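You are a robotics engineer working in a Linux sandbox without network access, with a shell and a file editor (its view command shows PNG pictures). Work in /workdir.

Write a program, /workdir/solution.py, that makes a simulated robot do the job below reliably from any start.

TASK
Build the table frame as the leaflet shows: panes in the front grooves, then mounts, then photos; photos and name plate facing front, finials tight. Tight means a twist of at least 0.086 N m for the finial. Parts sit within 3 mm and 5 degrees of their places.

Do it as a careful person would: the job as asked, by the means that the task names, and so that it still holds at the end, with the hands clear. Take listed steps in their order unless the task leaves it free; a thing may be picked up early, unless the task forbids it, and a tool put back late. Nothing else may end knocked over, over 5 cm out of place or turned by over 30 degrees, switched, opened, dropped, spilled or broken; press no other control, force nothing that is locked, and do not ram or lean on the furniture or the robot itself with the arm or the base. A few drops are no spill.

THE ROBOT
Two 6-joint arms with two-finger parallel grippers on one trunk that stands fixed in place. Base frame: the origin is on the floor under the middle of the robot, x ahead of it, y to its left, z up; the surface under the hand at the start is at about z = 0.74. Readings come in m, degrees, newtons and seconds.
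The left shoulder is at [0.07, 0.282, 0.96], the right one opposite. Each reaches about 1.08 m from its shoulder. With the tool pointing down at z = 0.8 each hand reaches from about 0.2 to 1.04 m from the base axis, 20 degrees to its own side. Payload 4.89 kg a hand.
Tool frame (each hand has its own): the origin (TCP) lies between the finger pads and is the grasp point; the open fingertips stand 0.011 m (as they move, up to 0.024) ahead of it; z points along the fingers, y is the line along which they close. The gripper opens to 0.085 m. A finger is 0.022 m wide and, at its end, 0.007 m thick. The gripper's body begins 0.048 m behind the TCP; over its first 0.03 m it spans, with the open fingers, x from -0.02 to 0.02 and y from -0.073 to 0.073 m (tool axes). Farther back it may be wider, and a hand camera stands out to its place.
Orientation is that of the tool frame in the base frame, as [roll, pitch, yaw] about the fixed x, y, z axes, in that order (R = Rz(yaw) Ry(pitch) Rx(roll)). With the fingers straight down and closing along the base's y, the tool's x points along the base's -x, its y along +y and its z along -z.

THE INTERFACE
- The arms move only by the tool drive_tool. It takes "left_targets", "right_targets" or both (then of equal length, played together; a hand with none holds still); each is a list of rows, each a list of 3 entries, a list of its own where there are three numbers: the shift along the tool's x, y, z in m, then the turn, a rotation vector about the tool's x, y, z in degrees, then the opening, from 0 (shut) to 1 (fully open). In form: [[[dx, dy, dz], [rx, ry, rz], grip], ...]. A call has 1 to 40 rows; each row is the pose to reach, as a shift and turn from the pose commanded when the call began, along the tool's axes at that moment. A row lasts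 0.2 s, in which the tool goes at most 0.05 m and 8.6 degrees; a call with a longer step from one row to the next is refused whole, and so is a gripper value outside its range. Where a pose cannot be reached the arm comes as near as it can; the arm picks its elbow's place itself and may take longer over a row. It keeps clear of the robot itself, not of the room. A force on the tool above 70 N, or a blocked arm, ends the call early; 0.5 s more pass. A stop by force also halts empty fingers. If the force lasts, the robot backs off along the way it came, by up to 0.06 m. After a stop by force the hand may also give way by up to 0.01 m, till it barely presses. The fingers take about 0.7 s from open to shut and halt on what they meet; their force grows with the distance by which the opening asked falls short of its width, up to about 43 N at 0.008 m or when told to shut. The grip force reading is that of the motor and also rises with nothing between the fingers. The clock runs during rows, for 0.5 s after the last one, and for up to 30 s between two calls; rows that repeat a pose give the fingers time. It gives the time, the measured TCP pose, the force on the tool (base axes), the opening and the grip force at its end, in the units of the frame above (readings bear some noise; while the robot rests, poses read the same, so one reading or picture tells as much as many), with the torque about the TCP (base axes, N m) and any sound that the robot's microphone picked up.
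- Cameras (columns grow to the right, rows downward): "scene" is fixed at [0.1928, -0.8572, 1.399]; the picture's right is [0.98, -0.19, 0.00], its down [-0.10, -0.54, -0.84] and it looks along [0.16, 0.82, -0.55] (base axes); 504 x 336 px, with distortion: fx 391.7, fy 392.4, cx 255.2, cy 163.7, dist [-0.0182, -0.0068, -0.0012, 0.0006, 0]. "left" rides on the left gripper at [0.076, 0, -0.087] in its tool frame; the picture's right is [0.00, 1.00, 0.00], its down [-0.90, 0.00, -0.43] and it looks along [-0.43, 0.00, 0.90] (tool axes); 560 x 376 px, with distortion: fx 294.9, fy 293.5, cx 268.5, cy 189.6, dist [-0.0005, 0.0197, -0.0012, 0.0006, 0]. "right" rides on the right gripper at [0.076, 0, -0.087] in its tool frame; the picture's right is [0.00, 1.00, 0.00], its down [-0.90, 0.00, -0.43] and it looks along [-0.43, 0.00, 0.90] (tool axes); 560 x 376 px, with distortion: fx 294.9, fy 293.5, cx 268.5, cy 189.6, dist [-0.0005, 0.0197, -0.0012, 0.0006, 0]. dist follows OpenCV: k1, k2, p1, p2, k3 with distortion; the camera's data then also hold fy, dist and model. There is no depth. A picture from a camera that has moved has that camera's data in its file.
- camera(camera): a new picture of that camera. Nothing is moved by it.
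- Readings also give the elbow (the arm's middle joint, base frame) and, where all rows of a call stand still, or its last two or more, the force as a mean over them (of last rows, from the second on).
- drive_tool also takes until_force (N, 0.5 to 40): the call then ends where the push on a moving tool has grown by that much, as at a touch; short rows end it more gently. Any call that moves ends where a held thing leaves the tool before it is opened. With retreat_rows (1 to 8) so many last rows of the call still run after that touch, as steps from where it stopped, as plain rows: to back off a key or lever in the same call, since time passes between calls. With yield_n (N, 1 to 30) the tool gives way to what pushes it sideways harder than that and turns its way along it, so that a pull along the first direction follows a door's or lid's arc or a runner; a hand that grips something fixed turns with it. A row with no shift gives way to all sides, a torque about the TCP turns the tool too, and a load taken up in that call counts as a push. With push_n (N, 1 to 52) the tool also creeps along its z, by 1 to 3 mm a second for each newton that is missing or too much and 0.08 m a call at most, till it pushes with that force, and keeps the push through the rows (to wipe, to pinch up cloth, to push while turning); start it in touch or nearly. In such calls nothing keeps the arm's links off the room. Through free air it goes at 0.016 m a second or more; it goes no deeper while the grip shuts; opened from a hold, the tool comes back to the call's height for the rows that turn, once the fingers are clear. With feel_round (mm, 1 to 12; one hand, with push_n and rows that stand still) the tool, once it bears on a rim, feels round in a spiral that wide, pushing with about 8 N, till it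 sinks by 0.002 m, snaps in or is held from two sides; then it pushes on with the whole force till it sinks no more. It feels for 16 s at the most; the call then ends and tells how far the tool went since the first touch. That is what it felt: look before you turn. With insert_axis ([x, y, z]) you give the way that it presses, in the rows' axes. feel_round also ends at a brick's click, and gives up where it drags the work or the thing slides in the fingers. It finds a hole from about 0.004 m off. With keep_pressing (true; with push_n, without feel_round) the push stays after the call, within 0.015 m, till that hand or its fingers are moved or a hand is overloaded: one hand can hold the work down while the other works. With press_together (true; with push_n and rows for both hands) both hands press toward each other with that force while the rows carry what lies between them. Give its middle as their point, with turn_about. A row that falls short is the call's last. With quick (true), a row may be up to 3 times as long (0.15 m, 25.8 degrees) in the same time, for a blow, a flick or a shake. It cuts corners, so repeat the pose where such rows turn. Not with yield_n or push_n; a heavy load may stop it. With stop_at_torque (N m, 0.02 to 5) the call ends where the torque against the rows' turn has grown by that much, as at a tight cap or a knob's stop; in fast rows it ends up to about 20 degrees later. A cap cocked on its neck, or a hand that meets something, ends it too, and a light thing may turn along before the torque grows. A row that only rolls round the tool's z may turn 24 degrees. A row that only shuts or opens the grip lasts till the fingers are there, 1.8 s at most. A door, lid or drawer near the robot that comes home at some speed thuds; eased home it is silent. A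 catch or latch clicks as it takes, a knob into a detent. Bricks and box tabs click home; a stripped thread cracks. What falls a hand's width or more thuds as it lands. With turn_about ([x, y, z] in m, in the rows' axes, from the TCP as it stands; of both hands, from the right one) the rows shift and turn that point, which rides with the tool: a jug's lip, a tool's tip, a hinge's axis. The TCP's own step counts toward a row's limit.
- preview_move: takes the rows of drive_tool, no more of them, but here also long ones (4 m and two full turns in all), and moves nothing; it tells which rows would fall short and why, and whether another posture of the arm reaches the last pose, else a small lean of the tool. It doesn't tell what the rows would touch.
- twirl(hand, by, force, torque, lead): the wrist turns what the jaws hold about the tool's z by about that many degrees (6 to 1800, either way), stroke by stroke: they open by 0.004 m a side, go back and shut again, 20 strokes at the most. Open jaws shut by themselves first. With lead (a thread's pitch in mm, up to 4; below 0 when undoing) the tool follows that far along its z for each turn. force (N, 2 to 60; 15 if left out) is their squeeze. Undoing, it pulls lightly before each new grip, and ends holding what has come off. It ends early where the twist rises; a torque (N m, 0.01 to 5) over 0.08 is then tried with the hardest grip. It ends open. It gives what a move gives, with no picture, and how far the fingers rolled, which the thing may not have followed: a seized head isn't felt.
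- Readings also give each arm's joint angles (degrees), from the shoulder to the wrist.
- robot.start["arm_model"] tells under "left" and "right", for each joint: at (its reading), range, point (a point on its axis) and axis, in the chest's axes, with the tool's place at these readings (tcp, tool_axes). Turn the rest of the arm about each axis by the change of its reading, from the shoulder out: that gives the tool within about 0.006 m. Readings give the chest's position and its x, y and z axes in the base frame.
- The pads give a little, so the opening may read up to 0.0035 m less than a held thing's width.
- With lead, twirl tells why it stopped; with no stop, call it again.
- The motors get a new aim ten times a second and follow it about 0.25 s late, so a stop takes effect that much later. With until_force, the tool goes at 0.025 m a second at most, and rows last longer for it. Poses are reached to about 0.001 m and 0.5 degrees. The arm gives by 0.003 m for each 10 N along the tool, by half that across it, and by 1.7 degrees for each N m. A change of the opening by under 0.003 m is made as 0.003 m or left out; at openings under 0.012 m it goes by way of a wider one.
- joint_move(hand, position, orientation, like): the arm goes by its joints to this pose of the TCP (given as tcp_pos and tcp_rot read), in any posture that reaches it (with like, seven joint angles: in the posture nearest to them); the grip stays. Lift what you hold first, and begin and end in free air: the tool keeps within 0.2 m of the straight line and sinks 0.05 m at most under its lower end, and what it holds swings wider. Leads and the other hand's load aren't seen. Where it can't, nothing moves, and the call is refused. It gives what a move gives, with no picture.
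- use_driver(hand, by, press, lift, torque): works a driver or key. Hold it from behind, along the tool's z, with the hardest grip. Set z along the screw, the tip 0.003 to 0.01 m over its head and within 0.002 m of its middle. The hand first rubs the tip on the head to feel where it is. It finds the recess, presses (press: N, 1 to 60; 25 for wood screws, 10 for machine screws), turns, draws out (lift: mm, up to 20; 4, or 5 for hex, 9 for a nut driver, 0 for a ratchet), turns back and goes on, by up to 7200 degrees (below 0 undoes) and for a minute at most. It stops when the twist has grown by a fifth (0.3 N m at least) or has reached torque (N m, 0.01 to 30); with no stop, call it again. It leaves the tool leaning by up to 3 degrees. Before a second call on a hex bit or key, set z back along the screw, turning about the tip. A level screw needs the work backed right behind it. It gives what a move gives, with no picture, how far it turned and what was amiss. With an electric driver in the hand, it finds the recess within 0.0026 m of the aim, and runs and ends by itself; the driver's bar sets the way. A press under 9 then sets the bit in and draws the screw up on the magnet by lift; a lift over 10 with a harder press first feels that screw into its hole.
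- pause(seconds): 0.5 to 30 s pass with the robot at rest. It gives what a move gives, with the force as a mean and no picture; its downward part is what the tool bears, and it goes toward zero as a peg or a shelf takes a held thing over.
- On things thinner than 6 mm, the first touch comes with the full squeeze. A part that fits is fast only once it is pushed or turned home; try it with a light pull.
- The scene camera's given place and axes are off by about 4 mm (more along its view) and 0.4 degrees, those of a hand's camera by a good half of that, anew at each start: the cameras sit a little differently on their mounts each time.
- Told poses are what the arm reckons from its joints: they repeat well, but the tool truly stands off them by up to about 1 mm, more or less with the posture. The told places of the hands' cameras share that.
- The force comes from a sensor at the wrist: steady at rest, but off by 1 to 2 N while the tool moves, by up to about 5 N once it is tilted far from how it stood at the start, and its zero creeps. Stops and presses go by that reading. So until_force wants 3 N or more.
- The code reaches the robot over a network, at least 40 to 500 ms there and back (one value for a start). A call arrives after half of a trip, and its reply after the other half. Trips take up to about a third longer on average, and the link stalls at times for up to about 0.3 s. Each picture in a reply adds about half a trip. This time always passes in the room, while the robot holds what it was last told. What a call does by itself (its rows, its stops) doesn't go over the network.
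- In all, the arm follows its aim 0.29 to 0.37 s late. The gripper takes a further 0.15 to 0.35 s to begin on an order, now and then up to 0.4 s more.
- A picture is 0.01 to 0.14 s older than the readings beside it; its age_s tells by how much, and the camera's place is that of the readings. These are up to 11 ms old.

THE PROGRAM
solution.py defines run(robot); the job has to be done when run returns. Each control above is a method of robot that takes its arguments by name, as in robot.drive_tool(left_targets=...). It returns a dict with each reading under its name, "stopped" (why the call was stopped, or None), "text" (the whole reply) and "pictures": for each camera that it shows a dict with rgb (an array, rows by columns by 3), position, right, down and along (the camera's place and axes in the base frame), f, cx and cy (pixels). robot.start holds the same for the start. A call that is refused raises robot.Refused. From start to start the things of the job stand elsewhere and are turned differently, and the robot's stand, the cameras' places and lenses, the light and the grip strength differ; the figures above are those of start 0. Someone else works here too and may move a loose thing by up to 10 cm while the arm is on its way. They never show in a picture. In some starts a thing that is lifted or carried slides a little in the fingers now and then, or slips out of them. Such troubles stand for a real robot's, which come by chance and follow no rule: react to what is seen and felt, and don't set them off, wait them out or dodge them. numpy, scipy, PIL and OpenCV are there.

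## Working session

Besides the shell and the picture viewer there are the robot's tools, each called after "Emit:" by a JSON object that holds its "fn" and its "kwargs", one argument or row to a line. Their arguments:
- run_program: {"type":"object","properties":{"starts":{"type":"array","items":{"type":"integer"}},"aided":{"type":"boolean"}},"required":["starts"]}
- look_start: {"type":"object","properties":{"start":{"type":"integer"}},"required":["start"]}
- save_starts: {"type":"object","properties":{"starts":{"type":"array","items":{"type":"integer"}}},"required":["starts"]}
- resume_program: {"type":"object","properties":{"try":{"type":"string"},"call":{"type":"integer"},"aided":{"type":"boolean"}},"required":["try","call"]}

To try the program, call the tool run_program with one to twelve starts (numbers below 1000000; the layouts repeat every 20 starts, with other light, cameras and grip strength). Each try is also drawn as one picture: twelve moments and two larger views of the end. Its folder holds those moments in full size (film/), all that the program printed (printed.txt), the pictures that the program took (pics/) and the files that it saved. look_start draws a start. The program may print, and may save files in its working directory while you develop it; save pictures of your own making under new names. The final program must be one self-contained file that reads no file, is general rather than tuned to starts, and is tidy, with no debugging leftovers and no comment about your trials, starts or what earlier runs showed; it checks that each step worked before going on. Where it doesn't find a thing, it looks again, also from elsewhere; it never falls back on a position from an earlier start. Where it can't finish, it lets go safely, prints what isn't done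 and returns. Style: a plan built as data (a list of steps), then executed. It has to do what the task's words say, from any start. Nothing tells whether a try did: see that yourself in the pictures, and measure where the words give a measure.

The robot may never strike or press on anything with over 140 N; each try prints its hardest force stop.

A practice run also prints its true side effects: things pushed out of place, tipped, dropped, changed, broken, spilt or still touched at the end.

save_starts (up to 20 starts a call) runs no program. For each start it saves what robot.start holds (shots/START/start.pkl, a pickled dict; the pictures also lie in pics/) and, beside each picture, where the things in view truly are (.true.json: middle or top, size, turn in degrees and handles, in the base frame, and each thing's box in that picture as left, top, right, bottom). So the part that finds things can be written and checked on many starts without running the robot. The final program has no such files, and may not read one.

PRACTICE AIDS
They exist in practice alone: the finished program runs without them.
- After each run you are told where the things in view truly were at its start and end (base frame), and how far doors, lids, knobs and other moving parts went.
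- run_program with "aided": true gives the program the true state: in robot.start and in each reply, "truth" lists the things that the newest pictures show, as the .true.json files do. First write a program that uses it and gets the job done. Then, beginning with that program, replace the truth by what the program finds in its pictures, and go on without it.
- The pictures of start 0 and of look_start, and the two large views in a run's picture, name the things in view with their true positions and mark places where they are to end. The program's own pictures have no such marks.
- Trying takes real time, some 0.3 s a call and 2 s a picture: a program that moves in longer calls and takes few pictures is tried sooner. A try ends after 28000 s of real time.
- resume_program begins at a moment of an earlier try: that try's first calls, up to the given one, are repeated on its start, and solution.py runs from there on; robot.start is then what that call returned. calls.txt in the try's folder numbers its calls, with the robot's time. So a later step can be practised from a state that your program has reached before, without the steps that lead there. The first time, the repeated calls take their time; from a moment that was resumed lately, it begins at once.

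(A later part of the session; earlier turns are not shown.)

```bash
cd /workdir; cat src/a_vision.py src/b_kit.py
```

```text
import contextlib
import copy
import functools
import itertools
from collections import namedtuple

import cv2
import numpy as np
from scipy import ndimage
from scipy.spatial import cKDTree
from scipy.spatial.distance import cdist
from scipy.spatial.transform import Rotation

MM = 0.001
DEG = np.pi / 180
EX, EY, EZ = np.eye(3)


# ---------------------------------------------------------------- geometry

def turn(axis, degrees):
    return Rotation.from_rotvec(np.multiply(axis, degrees * DEG)).as_matrix()


def rotvec(R):
    return Rotation.from_matrix(R).as_rotvec()


def unit(v):
    return v / np.maximum(np.linalg.norm(v, axis=-1, keepdims=True), 1e-12)


def angle_between(a, b):
    return np.arccos(np.clip(a @ b, -1, 1)) / DEG


def swing(a, b):
    """The shortest turn that takes the direction a to the direction b."""
    return turn(unit(np.cross(a, b)), angle_between(a, b))


def mm(*values):
    return np.array(values, float) * MM


class Pose:
    """A place p and an orientation R; a @ b chains two poses, a(points) maps points."""

    def __init__(self, p=(0, 0, 0), R=None):
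        self.p = np.array(p, float)
        self.R = np.eye(3) if R is None else np.array(R, float)

    def __matmul__(self, other):
        return Pose(self(other.p), self.R @ other.R)

    def __call__(self, points):
        return np.asarray(points, float) @ self.R.T + self.p

    def inverse(self):
        return Pose(-self.R.T @ self.p, self.R.T)

    def shifted(self, shift):
        return Pose(self.p + shift, self.R)

    def nudged(self, step):
        """Shifted and turned by six small numbers, given along its own axes."""
        return self @ Pose(step[:3], Rotation.from_rotvec(step[3:]).as_matrix())

    def step_to(self, other):
        relative = self.inverse() @ other
        return np.concatenate([relative.p, rotvec(relative.R)])

    def own_steps(self, steps):
        """Steps of the frame that this pose is given in, as steps along its own axes."""
        shifts = steps[:, :3] + Rotation.from_rotvec(steps[:, 3:]).apply(self.p) - self.p
        return np.c_[shifts @ self.R, steps[:, 3:] @ self.R]

    @property
    def yaw(self):
        return np.arctan2(self.R[1, 0], self.R[0, 0]) / DEG

    @property
    def tilt(self):
        return angle_between(self.R[:, 2], EZ)

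    def near(self, other, shift, angle):
        step = self.step_to(other)
        return np.linalg.norm(step[:3]) < shift * MM and np.linalg.norm(step[3:]) < angle * DEG


def spread(shift, angle):
    """Six standard deviations, from millimetres and degrees."""
    return np.concatenate([np.broadcast_to(shift, 3) * MM, np.broadcast_to(angle, 3) * DEG])


class Shape:
    """Points along the edges of a thing, and the blocks that it is made of (built in mm)."""

    def __init__(self, clear=False):
        self.clear = clear
        self.points = np.zeros((0, 3))
        self.tangents = np.zeros((0, 3))
        self.blocks = np.zeros((0, 2, 3))

    def add(self, points, tangents):
        self.points = np.vstack([self.points, points * MM])
        self.tangents = np.vstack([self.tangents, np.broadcast_to(tangents, points.shape)])
        return self

    def line(self, a, b, gap):
        a, b = np.array(a, float), np.array(b, float)
        count = max(1, round(np.linalg.norm(b - a) / gap))
        return self.add(a + np.outer((np.arange(count) + 0.5) / count, b - a), unit(b - a))

    def loop(self, corners, gap):
        for a, b in zip(corners, corners[1:] + corners[:1]):
            self.line(a, b, gap)
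        return self

    def rectangle(self, x, y, z, half_x, half_y, gap):
        signs = ((-1, -1), (1, -1), (1, 1), (-1, 1))
        return self.loop([(x + i * half_x, y + j * half_y, z) for i, j in signs], gap)

    def circle(self, centre, radius, count):
        angles = np.arange(count) * 2 * np.pi / count
        spokes = np.outer(np.cos(angles), EX) + np.outer(np.sin(angles), EY)
        return self.add(np.array(centre) + radius * spokes, np.cross(EZ, spokes))

    def prism(self, outline, low, high, gap, upright_gap):
        for z in (low, high):
            self.loop([(x, y, z) for x, y in outline], gap)
        for x, y in outline:
            self.line((x, y, low), (x, y, high), upright_gap)
        return self

    def block(self, low, high):
        self.blocks = np.concatenate([self.blocks, np.sort([low, high], axis=0)[None] * MM])
        return self

    def box(self, half_x, half_y, low, high, gap):
        outline = [(-half_x, -half_y), (half_x, -half_y), (half_x, half_y), (-half_x, half_y)]
        return self.prism(outline, low, high, gap, gap)

    def solid_box(self, half_x, half_y, low, high, gap):
        return self.box(half_x, half_y, low, high, gap).block((-half_x, -half_y, low), (half_x, half_y, high))

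    def bulk(self):
        """Points all over its surface."""
        faces = [self.points]
        for low, high in self.blocks:
            ticks = [np.linspace(a, b, int((b - a) / (5 * MM)) + 2) for a, b in zip(low, high)]
            points = np.stack(np.meshgrid(*ticks), axis=-1).reshape(-1, 3)
            faces.append(points[((points == low) | (points == high)).any(axis=1)])
        return np.vstack(faces)

    def distance(self, points):
        """From its blocks to the nearest of the points."""
        outside = np.maximum(self.blocks[:, :1] - points, points - self.blocks[:, 1:]).clip(0)
        return np.sqrt((outside * outside).sum(axis=-1).min(initial=1))

    def edges(self, eye):
        return self.points, self.tangents

    def hides(self, eye, points):
        """Which points lie behind a block as seen from eye (all in the shape's axes)."""
        if self.clear or not len(self.blocks):
            return np.zeros(len(points), bool)
        rays = points - eye
        rays[np.abs(rays) < 1e-9] = 1e-9
        shrunk = self.blocks + np.array([[0.03 * MM], [-0.03 * MM]])
        reach = (shrunk[:, :, None, :] - eye) / rays
        enter, leave = reach.min(axis=1).max(axis=2), reach.max(axis=1).min(axis=2)
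        return ((enter < leave) & (enter < 1) & (leave > 0)).any(axis=0)


class TurnedShape(Shape):
    """A solid of revolution about z from its profile [(z, radius), ...]; its only edge is its outline."""

    def __init__(self, profile):
        super().__init__()
        self.profile = np.array(profile, float) * MM
        corners = np.vstack([(self.profile[0, 0], 0), self.profile])
        slopes = np.arctan2(*np.diff(corners, axis=0).T[::-1])
        rings = []
        for i, (a, b) in enumerate(zip(corners[1:], corners[2:])):
            rings += [(*a, slope) for slope in np.arange(slopes[i], slopes[i + 1], -8 * DEG)]
            rings += [(*(a + t * (b - a)), slopes[i + 1]) for t in np.arange(0, 1, MM / np.linalg.norm(b - a))]
        z, radius, slope = np.array(rings).T[:, :, None, None]
        angles = np.arange(0, 360, 6) * DEG
        spokes = np.outer(np.cos(angles), EX) + np.outer(np.sin(angles), EY)
        self.skin = z * EZ + radius * spokes
        self.normals = np.cos(slope) * spokes - np.sin(slope) * EZ
        self.points = self.skin[::3, ::4].reshape(-1, 3)

    def edges(self, eye):
        facing = ((eye - self.skin) * self.normals).sum(axis=-1) > 0
        rim = facing != np.roll(facing, 1, axis=1)
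        rim[1:] |= facing[1:] != facing[:-1]
        points, normals = self.skin[rim], self.normals[rim]
        path = points + np.arange(1, 25, 2)[:, None, None] * MM * unit(eye - points)
        radius = np.interp(path[..., 2], *self.profile.T, left=0, right=0)
        free = (np.linalg.norm(path[..., :2], axis=-1) > radius - 0.3 * MM).all(axis=0)
        return points[free], unit(np.cross(normals, eye - points))[free]


class Body:
    def __init__(self, name, shape, pose):
        self.name, self.shape, self.pose = name, shape, pose

    @property
    def bulk(self):
        return self.pose(self.shape.bulk)


# ---------------------------------------------------------------- pictures

class Picture:
    """One picture of a hand camera. mount.pose corrects its told place, slack the arm's own error."""

    def __init__(self, data, mount, screens=()):
        axes = np.array([data["right"], data["down"], data["along"]], float).T
        self.told = Pose(data["position"], Rotation.from_matrix(axes).as_matrix())
        self.mount, self.screens = mount, list(screens)
        self.slack = Body("slack", None, Pose())
        self.focal = np.array([data["f"], data.get("fy", data["f"])])
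        self.centre = np.array([data["cx"], data["cy"]])
        self.dist = np.array(data.get("dist", np.zeros(5)), float)
        self.rgb = np.asarray(data["rgb"], np.float32)
        self.size = np.array(self.rgb.shape[1::-1])
        light = self.rgb @ np.float32([0.3, 0.59, 0.11])
        red, green, blue = self.rgb.transpose(2, 0, 1)
        tints = [cv2.GaussianBlur(t, (0, 0), 0.7) for t in (0.8 * (red - green), 0.5 * (blue - light))]
        self.layers = np.array([cv2.GaussianBlur(light, (0, 0), 0.5)] + tints)
        self.splines = [ndimage.spline_filter(layer, output=np.float32) for layer in self.layers]
        self.slopes = {}

    @property
    def pose(self):
        return self.told @ self.mount.pose @ self.slack.pose

    @property
    def drift(self):
        """What takes a told pose of the hand to its true one."""
        return self.pose @ (self.told @ self.mount.pose).inverse()

    def project(self, points):
        local = self.pose.inverse()(points)
        depth = np.maximum(local[..., 2], 1e-3)
        x, y = np.clip(local[..., 0] / depth, -3, 3), np.clip(local[..., 1] / depth, -3, 3)
        k1, k2, p1, p2, k3 = self.dist
        r = np.minimum(x * x + y * y, 2.0)
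        gain = 1 + r * (k1 + r * (k2 + r * k3))
        bent = np.stack([x * gain + 2 * p1 * x * y + p2 * (r + 2 * x * x),
                         y * gain + 2 * p2 * x * y + p1 * (r + 2 * y * y)], axis=-1)
        return bent * self.focal + self.centre

    def segments(self):
        """Its straight edges, each as the two rays to its ends."""
        detector, found = cv2.createLineSegmentDetector(), [np.zeros((0, 1, 4))]
        for layer in (self.layers[0], *(2 * self.layers[1:] + 128)):
            lines = detector.detect(layer.clip(0, 255).astype(np.uint8))[0]
            found += [] if lines is None else [lines]
        ends = np.vstack(found).reshape(-1, 2, 2)
        ends = ends[np.linalg.norm(ends[:, 1] - ends[:, 0], axis=1) > 15]
        plain = cv2.undistortPoints(((ends - self.centre) / self.focal).reshape(-1, 1, 2), np.eye(3), self.dist)
        return unit(np.dstack([plain.reshape(-1, 2, 2), np.ones((len(ends), 2))]) @ self.pose.R.T)

    def inside(self, pixels, border=3):
        return ((pixels > border) & (pixels < self.size - 1 - border)).all(axis=-1)

    def sees(self, points, others=()):
        seen = self.inside(self.project(points))
        eye = self.pose.p
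        for body in [*self.screens, *others]:
            back = body.pose.inverse()
            seen[seen] = ~body.shape.hides(back(eye), back(points[seen]))
        return seen

    def colours(self, points):
        pixels = np.clip(np.rint(self.project(points)).astype(int), 0, self.size - 1)
        return self.rgb[pixels[..., 1], pixels[..., 0]]

    def edge_samples(self, body, others=()):
        """The body's edge points in view (own axes), with the picture's unit normals to the edges."""
        points, tangents = body.shape.edges(body.pose.inverse()(self.pose.p))
        seen = self.sees(body.pose(points), [body] + [b for b in others if b is not body])
        points, tangents = points[seen], tangents[seen]
        along = self.project(body.pose(points + MM * tangents)) - self.project(body.pose(points))
        long_enough = np.linalg.norm(along, axis=1) > 0.15
        return points[long_enough], unit(along[long_enough])[:, ::-1] * (1, -1)

    def edge_strength(self, pixels, normals, blur):
        """From 0 to 1: how clearly an edge with these normals runs through these pixels (a table of them)."""
        if blur not in self.slopes:
            self.slopes[blur] = [np.dstack([ndimage.gaussian_filter(layer, blur, order=order) for layer in self.layers])
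                                 * np.float32(np.hypot(blur, 1)) for order in ((0, 1), (1, 0))]
        by_x, by_y = (cv2.remap(slope, np.float32(pixels), None, cv2.INTER_LINEAR) for slope in self.slopes[blur])
        nx, ny = np.float32(normals[..., :1]), np.float32(normals[..., 1:])
        across = np.linalg.norm(by_x * nx + by_y * ny, axis=-1)
        along = np.linalg.norm(by_x * ny - by_y * nx, axis=-1)
        clear = np.maximum(across - along, 0)
        return clear / (clear + 5) * self.inside(pixels, 1)

    def nearest_edges(self, pixels, normals, reach):
        """How far along each normal the likeliest edge lies (pixels), and its strength from 0 to 1."""
        offsets = np.arange(-np.ceil(2 * reach) - 1.5, np.ceil(2 * reach) + 1.6, 0.5)
        tangents = normals[:, ::-1] * (1, -1)
        grid = (pixels[:, None, None] + offsets[None, :, None, None] * normals[:, None, None]
                + np.array([-1.0, 0.0, 1.0])[None, None, :, None] * tangents[:, None, None])
        profiles = np.stack([ndimage.map_coordinates(s, [grid[..., 1], grid[..., 0]], prefilter=False,
                                                     mode="nearest").mean(axis=2) for s in self.splines], -1)
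        slope = np.linalg.norm(profiles[:, 2:] - profiles[:, :-2], axis=-1)
        before, here, after = slope[:, :-2], slope[:, 1:-1], slope[:, 2:]
        offsets = offsets[2:-2]
        merit = ((here >= before) & (here > after)) * here / (here + 10) * np.exp(-0.5 * (offsets / reach) ** 2)
        pick = np.arange(len(pixels)), merit.argmax(axis=1)
        a, b, c = before[pick], here[pick], after[pick]
        fraction = np.clip(0.5 * (a - c) / np.minimum(a - 2 * b + c, -1e-6), -0.5, 0.5)
        return offsets[pick[1]] + 0.5 * fraction, (merit[pick] > 0) * b * b / (b * b + 16)


def edge_scores(pictures, points, tangents, blur):
    """For each row of a table of edge points: how clearly these edges show in the pictures, from 0 to 1."""
    total, views = np.zeros(len(points)), np.zeros(len(points))
    tangents = np.broadcast_to(tangents, points.shape)
    for picture in pictures:
        seen = np.flatnonzero(picture.sees(points.mean(axis=1)))
        for rows in np.array_split(seen, len(seen) // 20000 + 1) if len(seen) else []:
            pixels = picture.project(points[rows])
            normals = unit(picture.project(points[rows] + MM * tangents[rows]) - pixels)[..., ::-1] * (1, -1)
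            total[rows] += picture.edge_strength(pixels, normals, blur).mean(axis=1)
            views[rows] += picture.inside(pixels, 1).mean(axis=1)
    return total / (views + 0.5)


def line_scores(pictures, lines):
    spans = lines[:, 1:] - lines[:, :1]
    return edge_scores(pictures, lines[:, :1] + np.linspace(0.1, 0.9, 6)[:, None] * spans, unit(spans), 0.8)


def space_lines(pictures):
    """For each straight edge in the pictures, the line in space (two ends) that they agree on best."""
    segments, lines = [picture.segments() for picture in pictures], []
    for picture, own in zip(pictures, segments):
        eye, sources, guesses = picture.pose.p, [], []
        for other, theirs in zip(pictures, segments):
            normals, width = np.cross(theirs[:, 0], theirs[:, 1]), (theirs[:, 0] * theirs[:, 1]).sum(axis=1)
            depths = ((normals @ (other.pose.p - eye)) / (own @ normals.T + 1e-12)).transpose(0, 2, 1)
            mine, their = np.nonzero(((depths > 0.08) & (depths < 0.8)).all(axis=2))
            ends = eye + own[mine] * depths[mine, their, :, None]
            toward = unit(ends.mean(axis=1, keepdims=True) - other.pose.p)
            overlap = ((toward * theirs[their]).sum(axis=-1) > width[their, None]).all(axis=1)
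            sources.append(mine[overlap])
            guesses.append(ends[overlap])
        sources, guesses = np.concatenate(sources), np.vstack(guesses)
        order = np.argsort(-line_scores(pictures, guesses))
        lines.append(guesses[order[np.unique(sources[order], return_index=True)[1]]])
    return np.vstack(lines)


def search(body, pictures, steps, others=(), blur=1.0):
    """Move the body by that one of the steps (rows of six, own axes) where its edges show best."""
    turns = Rotation.from_rotvec(steps[:, 3:]).as_matrix()
    score, count = np.zeros(len(steps)), 0
    for picture in pictures:
        points, normals = picture.edge_samples(body, others)
        if not len(points):
            continue
        stride = len(points) // 250 + 1
        for part in np.array_split(np.arange(len(steps)), len(steps) // 1000 + 1):
            moved = points[::stride] @ turns[part].transpose(0, 2, 1) + steps[part, None, :3]
            strength = picture.edge_strength(picture.project(body.pose(moved)), normals[::stride], blur)
            score[part] += stride * strength.sum(axis=1)
        count += len(points)
    if count:
        body.pose = body.pose.nudged(steps[score.argmax()])
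    return score.max() / max(count, 1)


def grid(**ranges):
    """All steps within +-reach at the given spacing: x, y, z in mm and roll, pitch, yaw in degrees."""
    axes = []
    for name, scale in zip(("x", "y", "z", "roll", "pitch", "yaw"), spread(1, 1)):
        reach, spacing = ranges.get(name, (0, 1))
        count = round(reach / spacing)
        axes.append(np.arange(-count, count + 1) * spacing * scale)
    return np.array(list(itertools.product(*axes)))


def fit(pictures, bodies, free, others=(), reaches=(2.5, 1.8, 1.2, 0.9, 0.8)):
    """Lay the bodies' edges on those in the pictures by robust least squares.

    free maps whatever may move (bodies, camera mounts, slacks) to its six standard deviations.
    Returns for each body the share of its edge points in view that found an edge."""
    column = {body: 6 * i for i, body in enumerate(free)}
    start = {body: body.pose for body in free}
    prior = np.concatenate(list(free.values())) ** -2.0
    share = {}
    for reach in reaches:
        matrix = np.diag(prior)
        vector = -prior * np.concatenate([start[body].step_to(body.pose) for body in free])
        tally = {body: np.zeros(2) for body in bodies}
        for picture, body in itertools.product(pictures, bodies):
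            points, normals = picture.edge_samples(body, [*bodies, *others])
            if not len(points):
                continue
            world = body.pose(points)
            offset, strength = picture.nearest_edges(picture.project(world), normals, reach)
            tally[body] += (strength * (np.abs(offset) < 0.9)).sum(), len(points)
            weight = strength / (1 + (offset / (0.6 * reach)) ** 2) ** 2 / 0.6 ** 2
            local = picture.pose.inverse()(world)
            pull = normals * picture.focal / local[:, 2:]
            pull = np.c_[pull, -(pull * local[:, :2]).sum(axis=1) / local[:, 2]]
            own = pull @ picture.pose.R.T @ body.pose.R
            by_camera = -np.c_[pull, np.cross(local, pull)]
            rows = np.zeros((len(points), len(prior)))
            for mover, block in ((body, np.c_[own, np.cross(points, own)]),
                                 (picture.mount, by_camera), (picture.slack, by_camera)):
                if mover in column:
                    rows[:, column[mover]:column[mover] + 6] = block
            matrix += rows.T @ (rows * weight[:, None])
            vector += rows.T @ (weight * offset)
        steps = np.linalg.solve(matrix, vector)
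        for body, first in column.items():
            body.pose = body.pose.nudged(steps[first:first + 6])
        share = {body: found / max(total, 20) for body, (found, total) in tally.items()}
    return share


def settle(body, pictures, freedom, others, searches):
    """Fit a body where it is thought to be. Each of the searches (steps, margin) counts only if it
    fits better by its margin, since close edges are easily taken for one another."""
    start, tried = body.pose, []
    for steps, margin in [(grid(), 0), *searches]:
        body.pose = start
        search(body, pictures, steps, others, blur=0.8)
        share = fit(pictures, [body], {body: freedom}, others, reaches=(1.2, 0.9, 0.8))[body]
        tried.append((share - margin, share, body.pose))
    _, share, body.pose = max(tried, key=lambda result: result[0])
    return share


# ---------------------------------------------------------------- the kit (mm; x to the back, y to the left)

BASE_HEIGHT = 30
POST_PITCH, POST_DEPTH, POST_HEIGHT, TENON, STUD = 101.2, 22.4, 128, 20, 18
GROOVE_PITCH = 6.6
SHEET_WIDTH, SHEET_HEIGHT = 88.9, 127
RAIL_WIDTH, RAIL_LENGTH, RAIL_HEIGHT = 26, 336, 12
SLOT_X, SLOT_DEPTH, PLATE_WIDTH, PLATE_HEIGHT = -28, 9, 70, 30
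FINIAL_WIDTH, FINIAL_WAIST, FINIAL_HEIGHT = 21, 15.7, 26
POST_Y = [POST_PITCH * (1.5 - i) for i in range(4)]


def base_shape():
    """Origin in the middle of the top face."""
    shape = Shape().rectangle(0, 0, 0, 40, 180, 5).block((-40, -180, -BASE_HEIGHT), (40, 180, 0))
    for y in POST_Y:
        shape.rectangle(0, y, 0, 6.55, 6.55, 1.7)
    return shape.rectangle(SLOT_X, 0, 0, 1.65, 35.6, 4)


def post_shape(double):
    """Origin at the shoulder above the tenon. An end post has its grooves toward -y."""
    half = POST_DEPTH / 2
    walls = [-half] + [GROOVE_PITCH * i + side for i in (-1, 0, 1) for side in (-2, 2)] + [half]
    comb = [(-half, -10)]
    for a, b in zip(walls[1:-1:2], walls[2::2]):
        comb += [(a, -10), (a, -5), (b, -5), (b, -10)]
    comb.append((half, -10))
    back = [(-x, -y) for x, y in comb] if double else [(half, 10), (-half, 10)]
    shape = Shape().prism(comb + back, 0, POST_HEIGHT, 1.6, 6.5)
    for a, b in zip(walls[::2], walls[1::2]):
        shape.block((a, -10, 0), (b, 10, POST_HEIGHT))
    shape.block((-half, -5, 0), (half, 5 if double else 10, POST_HEIGHT))
    shape.solid_box(6, 6, -TENON, 0, 2)
    return shape.block((-3, -3, POST_HEIGHT), (3, 3, POST_HEIGHT + STUD))


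def photo_shape():
    return Shape().solid_box(1.45, SHEET_WIDTH / 2, 0, SHEET_HEIGHT, 2.5)


def pane_shape():
    return Shape(clear=True).solid_box(1.4, SHEET_WIDTH / 2, 0, SHEET_HEIGHT, 2.5)


def mount_shape(border=14):
    half, top = SHEET_WIDTH / 2, SHEET_HEIGHT
    shape = Shape().box(1.4, half, 0, top, 2.5)
    for x in (-1.4, 1.4):
        shape.loop([(x, border - half, border), (x, half - border, border),
                    (x, half - border, top - border), (x, border - half, top - border)], 4)
    for side in (-1, 1):
        shape.block((-1.4, side * half, 0), (1.4, side * (half - border), top))
    return shape.block((-1.4, -half, 0), (1.4, half, border)).block((-1.4, -half, top - border), (1.4, half, top))


def rail_shape():
    shape = Shape().solid_box(RAIL_WIDTH / 2, RAIL_LENGTH / 2, 0, RAIL_HEIGHT, 4)
    for y in POST_Y:
        shape.circle((0, y, RAIL_HEIGHT), 3.8, 20)
    return shape


def plate_shape():
    return Shape().solid_box(1, PLATE_WIDTH / 2, 0, PLATE_HEIGHT, 1.5)


def finial_shape():
    """Origin in the middle of the waist, where it is widest."""
    profile = [(0, 7.6), (8, 7.6), (12, 10.5), (19.4, 10.5), (24, 6.5), (FINIAL_HEIGHT, 0)]
    return TurnedShape([(z - FINIAL_WAIST, radius) for z, radius in profile])


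SHAPES = {"end post": post_shape(False), "double post": post_shape(True), "hill photo": photo_shape(),
          "boat photo": photo_shape(), "sunset photo": photo_shape(), "mount": mount_shape(), "pane": pane_shape(),
          "rail": rail_shape(), "name plate": plate_shape(), "finial": finial_shape()}
SIZES = {kind: (POST_DEPTH, 20, POST_HEIGHT) if kind.endswith("post") else (2.6, SHEET_WIDTH, SHEET_HEIGHT) for kind in SHAPES}
SIZES.update({"rail": (RAIL_WIDTH, RAIL_LENGTH, RAIL_HEIGHT), "name plate": (2, PLATE_WIDTH, PLATE_HEIGHT),
              "finial": (FINIAL_WIDTH, FINIAL_WIDTH, 0)})


def ways_round(kind):
    """The poses, in a part's own axes, in which it fills much the same box."""
    middle = Pose(mm(0, 0, SIZES[kind][2] / 2))
    yaws = (0, 180, 90, 270) if kind.endswith("post") else (0, 180)
    return [middle @ Pose(R=turn(EZ, yaw) @ turn(EX, roll)) @ middle.inverse() for roll in (0, 180) for yaw in yaws]


class Part(Body):
    """A part of the kit; home is where it was found. One that has fallen is astray and may lie in any way."""

    def __init__(self, kind, pose):
        super().__init__(kind, SHAPES[kind], pose)
        self.home, self.astray = pose, False


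def jig_shape():
    return Shape().block((-48, -188, -BASE_HEIGHT), (48, 188, -10))


def holder_shape(kind):
    """What a post, a sheet or the plate stands in, in that part's axes."""
    if kind.endswith("post"):
        return Shape().block((-16, -16, -TENON), (16, 16, -2))
    inner, outer, height = (15, 33, 8) if kind == "name plate" else (22, 45, 18)
    return Shape().block((-10, inner, 0), (10, outer, height)).block((-10, -inner, 0), (10, -outer, height))


def outline_shape(half_x, half_y, low, high):
    """The few edges by which an upright thing is first looked for."""
    shape = Shape().rectangle(0, 0, high, half_x, half_y, half_y / 4)
    for x, y in itertools.product((-half_x, half_x), (-half_y, half_y)):
        shape.line((x, y, low), (x, y, high), (high - low) / 5)
    return shape


# ---------------------------------------------------------------- the gripper (mm, tool axes)

FULL_OPENING = 85
CAMERA = Pose(mm(75.6, 0, -86.55), turn(EY, -25.5) @ turn(EZ, 90))


def fingertip(opening):
    """How far the fingertips stand ahead of the TCP: they swing forward as they shut."""
    return np.sqrt(57 ** 2 - (opening / 2 - 3.5) ** 2) - 31.5 - 1.4 * (1 - opening / FULL_OPENING) + 0.9


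def gripper_shape(opening):
    """What the gripper may hide in a picture."""
    tip, half = fingertip(opening), opening / 2
    shape = Shape().block((-38, -43, -300), (38, 43, -62)).block((60, -22, -125), (95, 22, -98))
    for side in (-1, 1):
        shape.block((-12, side * (half - 0.3), tip + 1), (12, side * (half + 15), tip - 40))
        shape.block((-20, side * half, tip - 36), (20, side * (half + 35), -90))
        shape.block((-12, side * half, tip - 45), (12, side * 75, -90))
    return shape


@functools.lru_cache
def hand_shape(opening):
    """The room that the gripper and its camera take up."""
    tip, half = fingertip(opening), opening / 2
    shape = Shape().block((-38, -45, -130), (38, 45, -62)).block((38, -24, -125), (98, 24, -72))
    for side in (-1, 1):
        shape.block((-11, side * half, tip - 20), (11, side * (half + 7.5), tip))
        shape.block((-14, side * half, tip - 38), (14, side * (half + 16), tip - 20))
        shape.block((-20, 0, -60), (20, side * min(half + 32, 73), tip - 38))
        shape.block((-20, 0, -75), (20, side * max(half + 32, 60), -45))
    return shape.block((-20, -73, -100), (20, 73, -62))


def open_pads_shape():
    """The edges of the open fingers that their own camera sees."""
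    shape = Shape()
    for side in (-1, 1):
        for x, y in ((11.2, 43.96), (11.2, 49.03), (-10.85, 42.6)):
            shape.line((x, side * y, -24), (x, side * y, 6), 2)
        shape.line((-7, side * 42.6, 10.9), (7, side * 42.6, 10.9), 2)
        shape.line((11.2, side * 45, -26.7), (11.2, side * 48.6, -26.7), 1)
    return shape
```

```bash
cd /workdir; cat src/c_arm.py src/d_find.py
```

```text
# ---------------------------------------------------------------- the arms

SHOULDER = mm(60, 420, 960)
UPPER_ARM, FOREARM, WRIST_OFFSET, WRIST_LINK, HAND_LENGTH, LINK_RADIUS = mm(425, 392, 130, 100, 242, 62)
TWIST_LIMIT = 168

Posture = namedtuple("Posture", "links twist in_reach")


class Trouble(Exception):
    """A step did not work out."""


class Missing(Exception):
    """A part cannot be found or reached, so trying again is of no use."""


def pointing(yaw=0.0, lean=0.0):
    """Fingers down, the camera looking along yaw; lean tips the fingers forward, away from the camera."""
    return turn(EZ, yaw) @ np.diag([-1.0, 1.0, -1.0]) @ turn(EY, -lean)


def backed(hand, distance):
    """The hand drawn back along its fingers by so many millimetres."""
    return hand @ Pose(mm(0, 0, -distance))


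class Arm:
    """One arm and its load: held is the load's pose in the hand, drift the arm's own error where it is now."""

    def __init__(self, cell, name):
        self.cell, self.name = cell, name
        self.side = 1 if name == "left" else -1
        self.mount = Body("mount", None, Pose())
        self.aim = self.tool
        self.opening = FULL_OPENING
        self.load, self.held, self.drift, self.least_width = None, None, Pose(), 0.0

    def reading(self, key):
        return np.array(self.cell.readings[f"{self.name}_{key}"], float)

    @property
    def other(self):
        return self.cell.arms[-self.side]

    @property
    def tool(self):
        angles = self.reading("tcp_rot")
        return Pose(self.reading("tcp_pos"), Rotation.from_euler("xyz", angles, degrees=True).as_matrix())

    @property
    def width(self):
        return float(self.reading("gripper_width")) / MM

    @property
    def gripper(self):
        return Body("gripper", gripper_shape(self.width), self.tool)

    def hand_for(self, pose):
        """The pose of the hand that puts its load at this pose."""
        return self.drift.inverse() @ pose @ self.held.inverse()

    @property
    def load_pose(self):
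        return self.drift @ self.tool @ self.held

    def azimuth(self, wrist):
        """The direction of the arm's plane with the wrist at this place."""
        x, y = wrist[0] - SHOULDER[0], wrist[1] - SHOULDER[1] * self.side
        return (np.arctan2(y, x) + self.side * np.arcsin(min(WRIST_OFFSET / np.hypot(x, y), 1))) / DEG

    def posture(self, hand):
        """Points along the forearm and wrist, and the angle of the last joint, at this pose of the hand."""
        wrist = hand.p - HAND_LENGTH * hand.R[:, 2]
        normal = turn(EZ, self.azimuth(wrist))[:, 1]
        outward = unit(np.cross(hand.R[:, 2], normal))
        bend = wrist - WRIST_LINK * outward
        end, shoulder = bend + self.side * WRIST_OFFSET * normal, SHOULDER * (1, self.side, 1)
        span = np.linalg.norm(end - shoulder)
        along = (UPPER_ARM ** 2 - FOREARM ** 2 + span ** 2) / (2 * span)
        up = np.sqrt(max(UPPER_ARM ** 2 - along ** 2, 0))
        elbow = shoulder + (along * (end - shoulder) + up * np.cross(end - shoulder, normal)) / span
        chain = [(elbow + end) / 2, end, bend, wrist, (wrist + hand.p) / 2]
        twist = np.arctan2(-outward @ hand.R[:, 1], -outward @ hand.R[:, 0]) / DEG
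        return Posture(np.linspace(chain[:-1], chain[1:], 4).reshape(-1, 3), twist,
                       0.16 < span < 0.8 and abs(twist) < TWIST_LIMIT and abs(hand.R[:, 2] @ normal) < 0.93)

    def room(self, hand, opening, obstacles, floor):
        """How far (mm) hand and arm stay from the obstacles and the floor's level; below 0 if out of reach."""
        shape, (links, _, in_reach) = hand_shape(opening), self.posture(hand)
        middles, halves = shape.blocks.mean(axis=1), np.ptp(shape.blocks, axis=1) / 2
        lowest = min((hand(middles)[:, 2] - halves @ np.abs(hand.R[2])).min(), links[:, 2].min() - LINK_RADIUS)
        if lowest < floor or not in_reach:
            return -1.0
        close = obstacles.data[obstacles.query_ball_point(hand(mm(20, 0, -55)), 0.125)]
        by_links = obstacles.query(links, distance_upper_bound=0.1)[0].min() - LINK_RADIUS
        return min(shape.distance(hand.inverse()(close)), lowest - floor, by_links) / MM

    def call(self, control, **arguments):
        reply = self.cell.readings = getattr(self.cell.robot, control)(**arguments)
        if self.load and self.opening == 0 and self.width < self.least_width:
            part = self.load
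            self.cell.lose(part, self.load_pose)
            raise Trouble(f"the {part.name} slipped out of the fingers")
        return reply

    def rows(self, poses):
        steps = [self.aim.step_to(pose) for pose in poses]
        return {f"{self.name}_targets": [[s[:3].tolist(), (s[3:] / DEG).tolist(), self.opening / FULL_OPENING]
                                         for s in steps]}

    def drive(self, poses, **options):
        """Run through these poses, one a row. Returns why it stopped early, or None."""
        for first in range(0, len(poses), 40):
            batch = poses[first:first + 40]
            stopped = self.call("drive_tool", **self.rows(batch), **options)["stopped"]
            if stopped:
                self.aim = self.tool
                return stopped
            self.aim = batch[-1]
        return None

    def move(self, *targets, step=40, **options):
        """Straight lines through the targets, at most step millimetres a row."""
        poses, last = [], self.aim
        for target in targets:
            change = last.step_to(target)
            rows = int(max(np.linalg.norm(change[:3]) / (step * MM), np.linalg.norm(change[3:]) / (8 * DEG))) + 1
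            poses += [last.nudged(change * (i + 1) / rows) for i in range(rows)]
            last = target
        return self.drive(poses + [last], **options)

    def shift(self, x=0.0, y=0.0, z=0.0, **options):
        return self.move(self.aim.shifted(mm(x, y, z)), **options)

    def grip(self, opening):
        self.opening = opening
        return self.drive([self.aim] * 2)

    def route(self, target, height):
        """Up to the height, across and down. Wide turns are made fingers down, so the wrist stays off its stop."""
        ends = [self.tool, target]
        top = max(height, *(pose.p[2] for pose in ends))
        first, last = (Pose([*pose.p[:2], top], pose.R) for pose in ends)
        twists = [self.posture(pose).twist for pose in (first, last)]
        stations = int(max(np.ptp(twists), np.linalg.norm(first.step_to(last)[3:]) / DEG) / 110)
        ways = [first] if top - ends[0].p[2] > 2 * MM else []
        for *place, twist in np.linspace([*first.p, twists[0]], [*last.p, twists[1]], stations + 2)[1:-1]:
            ways.append(Pose(place, pointing(self.azimuth(place) + twist)))
        return ways + ([last] if top - target.p[2] > 2 * MM else []) + [target]

    def go(self, target, height=0.0):
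        """Move in free air."""
        self.aim = self.tool
        stopped = self.move(*self.route(target, height))
        if stopped or not self.tool.near(target, 5, 2):
            raise Trouble(f"the {self.name} arm did not get where it was sent ({stopped or 'it fell short'})")

    def look(self):
        data = self.cell.robot.camera(camera=self.name)["pictures"][self.name]
        picture = Picture(data, self.mount, [self.gripper, self.other.gripper])
        picture.told.p = self.tool.p + picture.told.R @ CAMERA.R.T @ CAMERA.p
        return picture


# ---------------------------------------------------------------- finding things

def level_grid(x_range, y_range, z, spacing):
    xs, ys = (np.arange(low, high, spacing * MM) for low, high in (x_range, y_range))
    return np.stack(np.broadcast_arrays(xs[:, None], ys[None, :], z), axis=-1)


def tint(colours, first, second):
    """By what share of the brightness one colour channel (0 red, 1 green, 2 blue) exceeds another."""
    return (colours[..., first] - colours[..., second]) / (colours.sum(axis=-1) + 10)


def find_board(pictures, width, length, z, others=()):
    """The pose at which a dark red board of this size (mm), with its top near z, stands out best."""
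    spacing, rim = 2, 12
    points = level_grid((0.1, 0.9), (-0.6, 0.6), z, spacing)
    total, views = np.zeros(points.shape[:2], np.float32), np.zeros(points.shape[:2], np.float32)
    for picture in pictures:
        seen = picture.sees(points.reshape(-1, 3), others).reshape(views.shape)
        total += seen * np.clip(tint(picture.colours(points), 0, 1), 0, 0.1)
        views += seen
    red = np.where(views > 0, total / np.maximum(views, 1), 0.05).astype(np.float32)
    reach = round((length / 2 + 2 * rim) / spacing)
    offsets = np.stack(np.mgrid[-reach:reach + 1, -reach:reach + 1], axis=-1) * spacing
    best = (-1, None)
    for yaw in np.arange(-45, 45.1, 1.5):
        beyond = (np.abs(offsets @ turn(EZ, yaw)[:2, :2]) - (width / 2, length / 2)).max(axis=-1)
        inside, ring = beyond < 0, (beyond > 0) & (beyond < rim)
        score = cv2.filter2D(red, -1, (inside / inside.sum() - ring / ring.sum()).astype(np.float32))
        if score.max() > best[0]:
            best = score.max(), Pose(points[np.unravel_index(score.argmax(), score.shape)], turn(EZ, yaw))
    return best[1] if best[0] > 0.03 else None


def calibrate(bodies, pictures):
    """Fit the camera mounts to the open fingers in the pictures and to the bodies, seen from several sides."""
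    free = {body: spread([3, 3, 3 if body.name == "base" else 0.7], [0.001, 0.001, 1]) for body in bodies}
    for picture in pictures:
        picture.slack.pose = Pose()
        free.update({picture.mount: spread(3, 0.4), picture.slack: spread(0.4, 0.04)})
    views, fingers = [], []
    for i, picture in enumerate({picture.mount: picture for picture in pictures}.values()):
        aside = Pose((0, 10 * i, 10))
        view, pads = copy.copy(picture), Body("pads", open_pads_shape(), aside)
        view.told, view.screens, view.slack = aside @ CAMERA, [], Body("slack", None, Pose())
        search(pads, [view], grid(x=(6, 0.5), y=(6, 0.5), z=(7, 1)))
        view.mount.pose = view.mount.pose.shifted(CAMERA.R.T @ (aside.p - pads.pose.p))
        pads.pose, free[pads] = aside, spread(0.15, [0.001, 0.001, 0.3])
        views.append(view)
        fingers.append(pads)
    search(bodies[0], pictures, grid(x=(6, 1.5), y=(6, 1.5), z=(9, 3), yaw=(1, 0.5)), blur=1.5)
    reaches = (3.5, 2.5, 1.8, 1.2, 0.9, 0.8) if len(bodies) == 1 else (1.2, 0.9, 0.8)
    return fit(pictures + views, bodies + fingers, free, reaches=reaches)[bodies[0]]


def scan(shape, pictures, spots, R, blur=1.6):
    """For each of the spots, how clearly the shape's edges show if it stands there."""
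    points = spots.reshape(-1, 1, 3) + shape.points @ R.T
    return edge_scores(pictures, points, shape.tangents @ R.T, blur).reshape(spots.shape[:-1])


def peaks(score, spots, apart, least):
    """The spots of the local maxima above least, best first; apart is their least distance in cells."""
    found = (score == ndimage.maximum_filter(score, 2 * np.array(apart) + 1)) & (score > least)
    return spots[found][np.argsort(-score[found])]


def refine(body, pictures, others=(), reach=4, yaw=6):
    """Settle an upright thing on its edges nearby. Returns the share of them that was found."""
    search(body, pictures, grid(x=(reach, 1), y=(reach, 1), yaw=(yaw, yaw / 4)), others, blur=1.3)
    search(body, pictures, grid(x=(2, 0.4), y=(1.5, 0.75), yaw=(0.4 * yaw, yaw / 10)), others, blur=0.8)
    return fit(pictures, [body], {body: spread([2, 2, 0.2], [0.01, 0.01, 2])}, others, reaches=(1.2, 0.9, 0.8))[body]


def colour_at(pictures, body, points):
    """The median colour of these points of a body (mm, its own axes) over all views of them."""
    world = body.pose(np.array(points, float) * MM)
    seen = np.vstack([picture.colours(world)[picture.sees(world, [body])] for picture in pictures])
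    return np.median(seen, axis=0) if len(seen) else np.ones(3)


def is_brass(colours):
    return (tint(colours, 1, 2) > 0.17) & (tint(colours, 0, 1) < 0.17)


def sheet_kind(pictures, sheet):
    """Which sheet this is, by its top edge and by what its front shows; a mount shows nothing of its own."""
    across = (-30, -24, -18, -12, 12, 18, 24, 30)
    edge, sky, ground = (colour_at(pictures, sheet, [(x, y, z) for y in across for z in heights])
                         for x, heights in ((0, [SHEET_HEIGHT]), (-1.5, [118, 122]), (-1.5, [25, 40, 55])))
    tests = {"boat photo": tint(sky, 2, 0) > 0.15,
             "sunset photo": tint(sky, 0, 1) > 0.17,
             "pane": tint(edge, 1, 0) > 0.04,
             "hill photo": min(tint(ground, 1, 0), tint(ground, 1, 2)) > 0.075}
    return next((kind for kind, passed in tests.items() if passed), "mount")


def find_sheets(pictures, spots, R):
    found = []
    score = scan(outline_shape(1.4, SHEET_WIDTH / 2, 25, SHEET_HEIGHT), pictures, spots, R)
    for spot in peaks(score, spots, (8, 20), 0.3)[:12]:
        sheet = Body("sheet", photo_shape(), Pose(spot, R))
        refine(sheet, pictures)
        sheet = Part(sheet_kind(pictures, sheet), sheet.pose)
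        found.append((refine(sheet, pictures, reach=2, yaw=3), sheet))
    return [(share, sheet) for share, sheet in found if share > (0.52 if sheet.name == "mount" else 0.4)]


def find_posts(pictures, spots, R):
    found = []
    score = scan(outline_shape(POST_DEPTH / 2, 10, 35, TENON + POST_HEIGHT), pictures, spots, R)
    for spot in peaks(score, spots, (8, 8), 0.3)[:6]:
        post = Body("post", post_shape(True), Pose(spot + mm(0, 0, TENON), R))
        refine(post, pictures)
        post.shape = Shape()
        if not is_brass(colour_at(pictures, post, [(0, 0, POST_HEIGHT + z) for z in (6, 10, 14)])):
            continue
        right, web, left = (colour_at(pictures, post, [(x * GROOVE_PITCH, y, POST_HEIGHT) for x in (-1, 1)]).sum()
                            for y in (-7.5, 0, 7.5))
        kind = "double post" if max(left, right) < 0.72 * web else "end post"
        facing = turn(EZ, 180 if kind == "end post" and left < right else 0)
        post = Part(kind, post.pose @ Pose(R=facing))
        found.append((refine(post, pictures), post))
    return found


def find_rail(pictures, level, others):
    pose = find_board(pictures, RAIL_WIDTH, RAIL_LENGTH, level + RAIL_HEIGHT * MM, others)
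    if pose is None:
        return []
    rail = Part("rail", pose.shifted(mm(0, 0, -RAIL_HEIGHT)))
    search(rail, pictures, grid(x=(4, 1), y=(14, 1), yaw=(1.5, 0.5)), others, blur=1.5)
    share = refine(rail, pictures, others, yaw=2)
    return [(share, rail)] if share > 0.5 else []


def find_plate(pictures, spots, R):
    found = []
    score = scan(outline_shape(1, PLATE_WIDTH / 2, 15, PLATE_HEIGHT), pictures, spots, R, blur=1.2)
    for spot in peaks(score, spots, (8, 14), 0.2)[:8]:
        plate = Part("name plate", Pose(spot, R))
        share = refine(plate, pictures)
        face = [(x, y, PLATE_HEIGHT - 4) for x in (-1, 1) for y in range(-30, 31, 6)]
        if share > 0.5 and tint(colour_at(pictures, plate, face), 1, 2) > 0.11:
            found.append((share, plate))
    return found


def settle_finial(pictures, spot):
    """A finial on the level of this spot: standing, or lying in whichever direction fits best."""
    poses = [Pose(spot + mm(0, 0, FINIAL_WAIST))]
    poses += [Pose(spot + mm(0, 0, FINIAL_WIDTH / 2), turn(EZ, yaw) @ turn(EY, 90)) for yaw in range(0, 360, 20)]
    tried = []
    for pose in poses:
        finial = Part("finial", pose)
        shifts = grid(x=(7, 1), y=(7, 1))
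        shifts[:, :3] = shifts[:, :3] @ pose.R
        tried.append((search(finial, pictures, shifts), finial))
    settled = []
    for finial in [tried[0][1], max(tried[1:], key=lambda pair: pair[0])[1]]:
        lying = finial.pose.tilt > 45
        freedom = spread([0.3, 2, 2], [10, 0.01, 0.01]) if lying else spread([2, 2, 0.3], 0.01)
        settled.append((fit(pictures, [finial], {finial: freedom}, reaches=(2, 1.5, 1.2, 0.9, 0.8))[finial], finial))
    return max(settled, key=lambda pair: pair[0])


def find_finials(pictures, spots, others=()):
    brass, views = np.zeros(spots.shape[:-1]), np.zeros(spots.shape[:-1])
    middles = spots + mm(0, 0, 13)
    for picture in pictures:
        seen = picture.sees(middles.reshape(-1, 3), others).reshape(views.shape)
        brass += seen * is_brass(picture.colours(middles))
        views += seen
    score = ndimage.gaussian_filter(brass / np.maximum(views, 1), 2)
    found = [settle_finial(pictures, spot) for spot in peaks(score, spots, (5, 5), 0.55)[:8]]
    return distinct([(share, finial) for share, finial in found if share > 0.6])


def distinct(found):
    """Of finds at the same place, the best."""
    kept = []
    for share, part in sorted(found, key=lambda pair: -pair[0]):
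        if all(np.linalg.norm(part.pose.p - other.pose.p) > 15 * MM for _, other in kept):
            kept.append((share, part))
    return kept


# ---------------------------------------------------------------- finding a part that may lie in any way

def new_lines(pictures, earlier, low, high, known):
    """The edges between the corners low and high that neither the earlier pictures nor known bodies account for."""
    lines = space_lines(pictures)
    lines = lines[((lines > low) & (lines < high)).all(axis=(1, 2))]
    merits = line_scores(pictures, lines) - np.maximum(line_scores(earlier, lines), 0.15)
    accounted = cKDTree(np.vstack([body.bulk for body in known]))
    kept, covered = [], np.full((1, 3), np.inf)
    for line in lines[np.argsort(-merits)[:(merits > 0.1).sum()]]:
        points = np.linspace(*line, int(np.linalg.norm(line[1] - line[0]) / (2 * MM)) + 2)
        new = (accounted.query(points)[0] > 3 * MM) & (cdist(points, covered).min(axis=1) > 2 * MM)
        if len(points) > 10 and new.mean() > 0.5:
            kept.append(line)
            covered = np.vstack([covered, points])
    return kept


def box_outline(size):
    half = size / MM / 2
    return Shape().box(half[0], half[1], -half[2], half[2], half.max() / 3)


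def boxes_on_line(pictures, line, size):
    """Poses (with scores) of a box of this size (m; origin in its middle) that has one edge on the line.

    The box is first rolled about the line, by the edges parallel to it, and then slid along it."""
    length, found = np.linalg.norm(line[1] - line[0]), []
    outline = box_outline(size)
    for axis, (start, end) in itertools.product(np.flatnonzero(size > max(length - 6 * MM, 28 * MM)), (line, line[::-1])):
        own, along = np.eye(3)[axis], unit(end - start)
        corner = size * (1 - own) / 2
        angles = np.arange(0, 2 * np.pi, min(1.2 * MM / np.linalg.norm(corner), 0.1))
        turns = Rotation.from_rotvec(np.outer(angles, along)).as_matrix() @ swing(own, along)
        parallel = outline.points[np.abs(outline.tangents[:, axis]) > 0.5] * (1 + own * (length / size[axis] - 1))
        score = edge_scores(pictures, (start + end) / 2 + (parallel + corner) @ turns.transpose(0, 2, 1), along, 1.2)
        slack = max(size[axis] - length, 0) / 2 + 3 * MM
        for R in peaks(score, turns, 3, 0.15)[:3]:
            spots = (start + end) / 2 + R @ corner + np.outer(np.arange(-slack, slack, 2 * MM), along)
            slid = scan(outline, pictures, spots, R, 1.2)
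            found.append((slid.max(), Pose(spots[slid.argmax()], R)))
    return found


def likeness(pictures, part):
    """How well the light and dark of a part's faces agree with the way round that it is taken to lie."""
    if part.name.endswith("photo"):
        light, dark = ([(-1.5, y, z) for y in range(-36, 37, 8) for z in heights] for heights in ((95, 105, 115), (12, 22, 32)))
    elif part.name == "name plate":
        light, dark = ([(-1.1, y, z) for y in range(-28, 29) for z in heights] for heights in ((8.5, 25.5), (19, 21)))
    else:
        return 0.0
    levels = []
    for points in (light, dark):
        world = part.pose(mm(*points))
        seen = np.vstack([picture.colours(world)[picture.sees(world, [part])] for picture in pictures])
        if len(seen) < 15:
            return 0.0
        levels.append(seen.mean() + 5)
    return np.log(levels[0] / levels[1])


def locate(kind, pictures, earlier, low, high, known):
    """A part of this kind that lies between the corners low and high and did not earlier, or None."""
    size, middle = mm(*SIZES[kind]), Pose(mm(0, 0, SIZES[kind][2] / 2))
    lines = new_lines(pictures, earlier, low, high, known)[:80]
    boxes = [box for line in lines for box in boxes_on_line(pictures, line, size)]
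    outline, tried, found = box_outline(size), [], []
    for _, box in sorted(boxes, key=lambda pair: -pair[0]):
        too_low = box(outline.points)[:, 2].min() < low[2]
        if len(tried) == 12 or too_low or any(np.linalg.norm(box.p - place) < 4 * MM for place in tried):
            continue
        tried.append(box.p)
        for way in ways_round(kind) if kind.endswith("post") else [Pose()]:
            part = Part(kind, box @ middle.inverse() @ way)
            share = fit(pictures, [part], {part: spread(3, 3)}, known, reaches=(2.5, 1.5, 1, 0.8))[part]
            points, tangents = (part.pose @ middle)(outline.points)[None], outline.tangents @ part.pose.R.T
            now, before = (edge_scores(views, points, tangents, 1.2)[0] for views in (pictures, earlier))
            found.append((share + now - before, part))
    score, part = max(found, key=lambda pair: pair[0], default=(0, None))
    print("  locate", kind, len(lines), np.round(sorted(f[0] for f in found)[::-1][:6], 2), part and pp(part.pose))  #D
    return part if score > 1.0 else None
```

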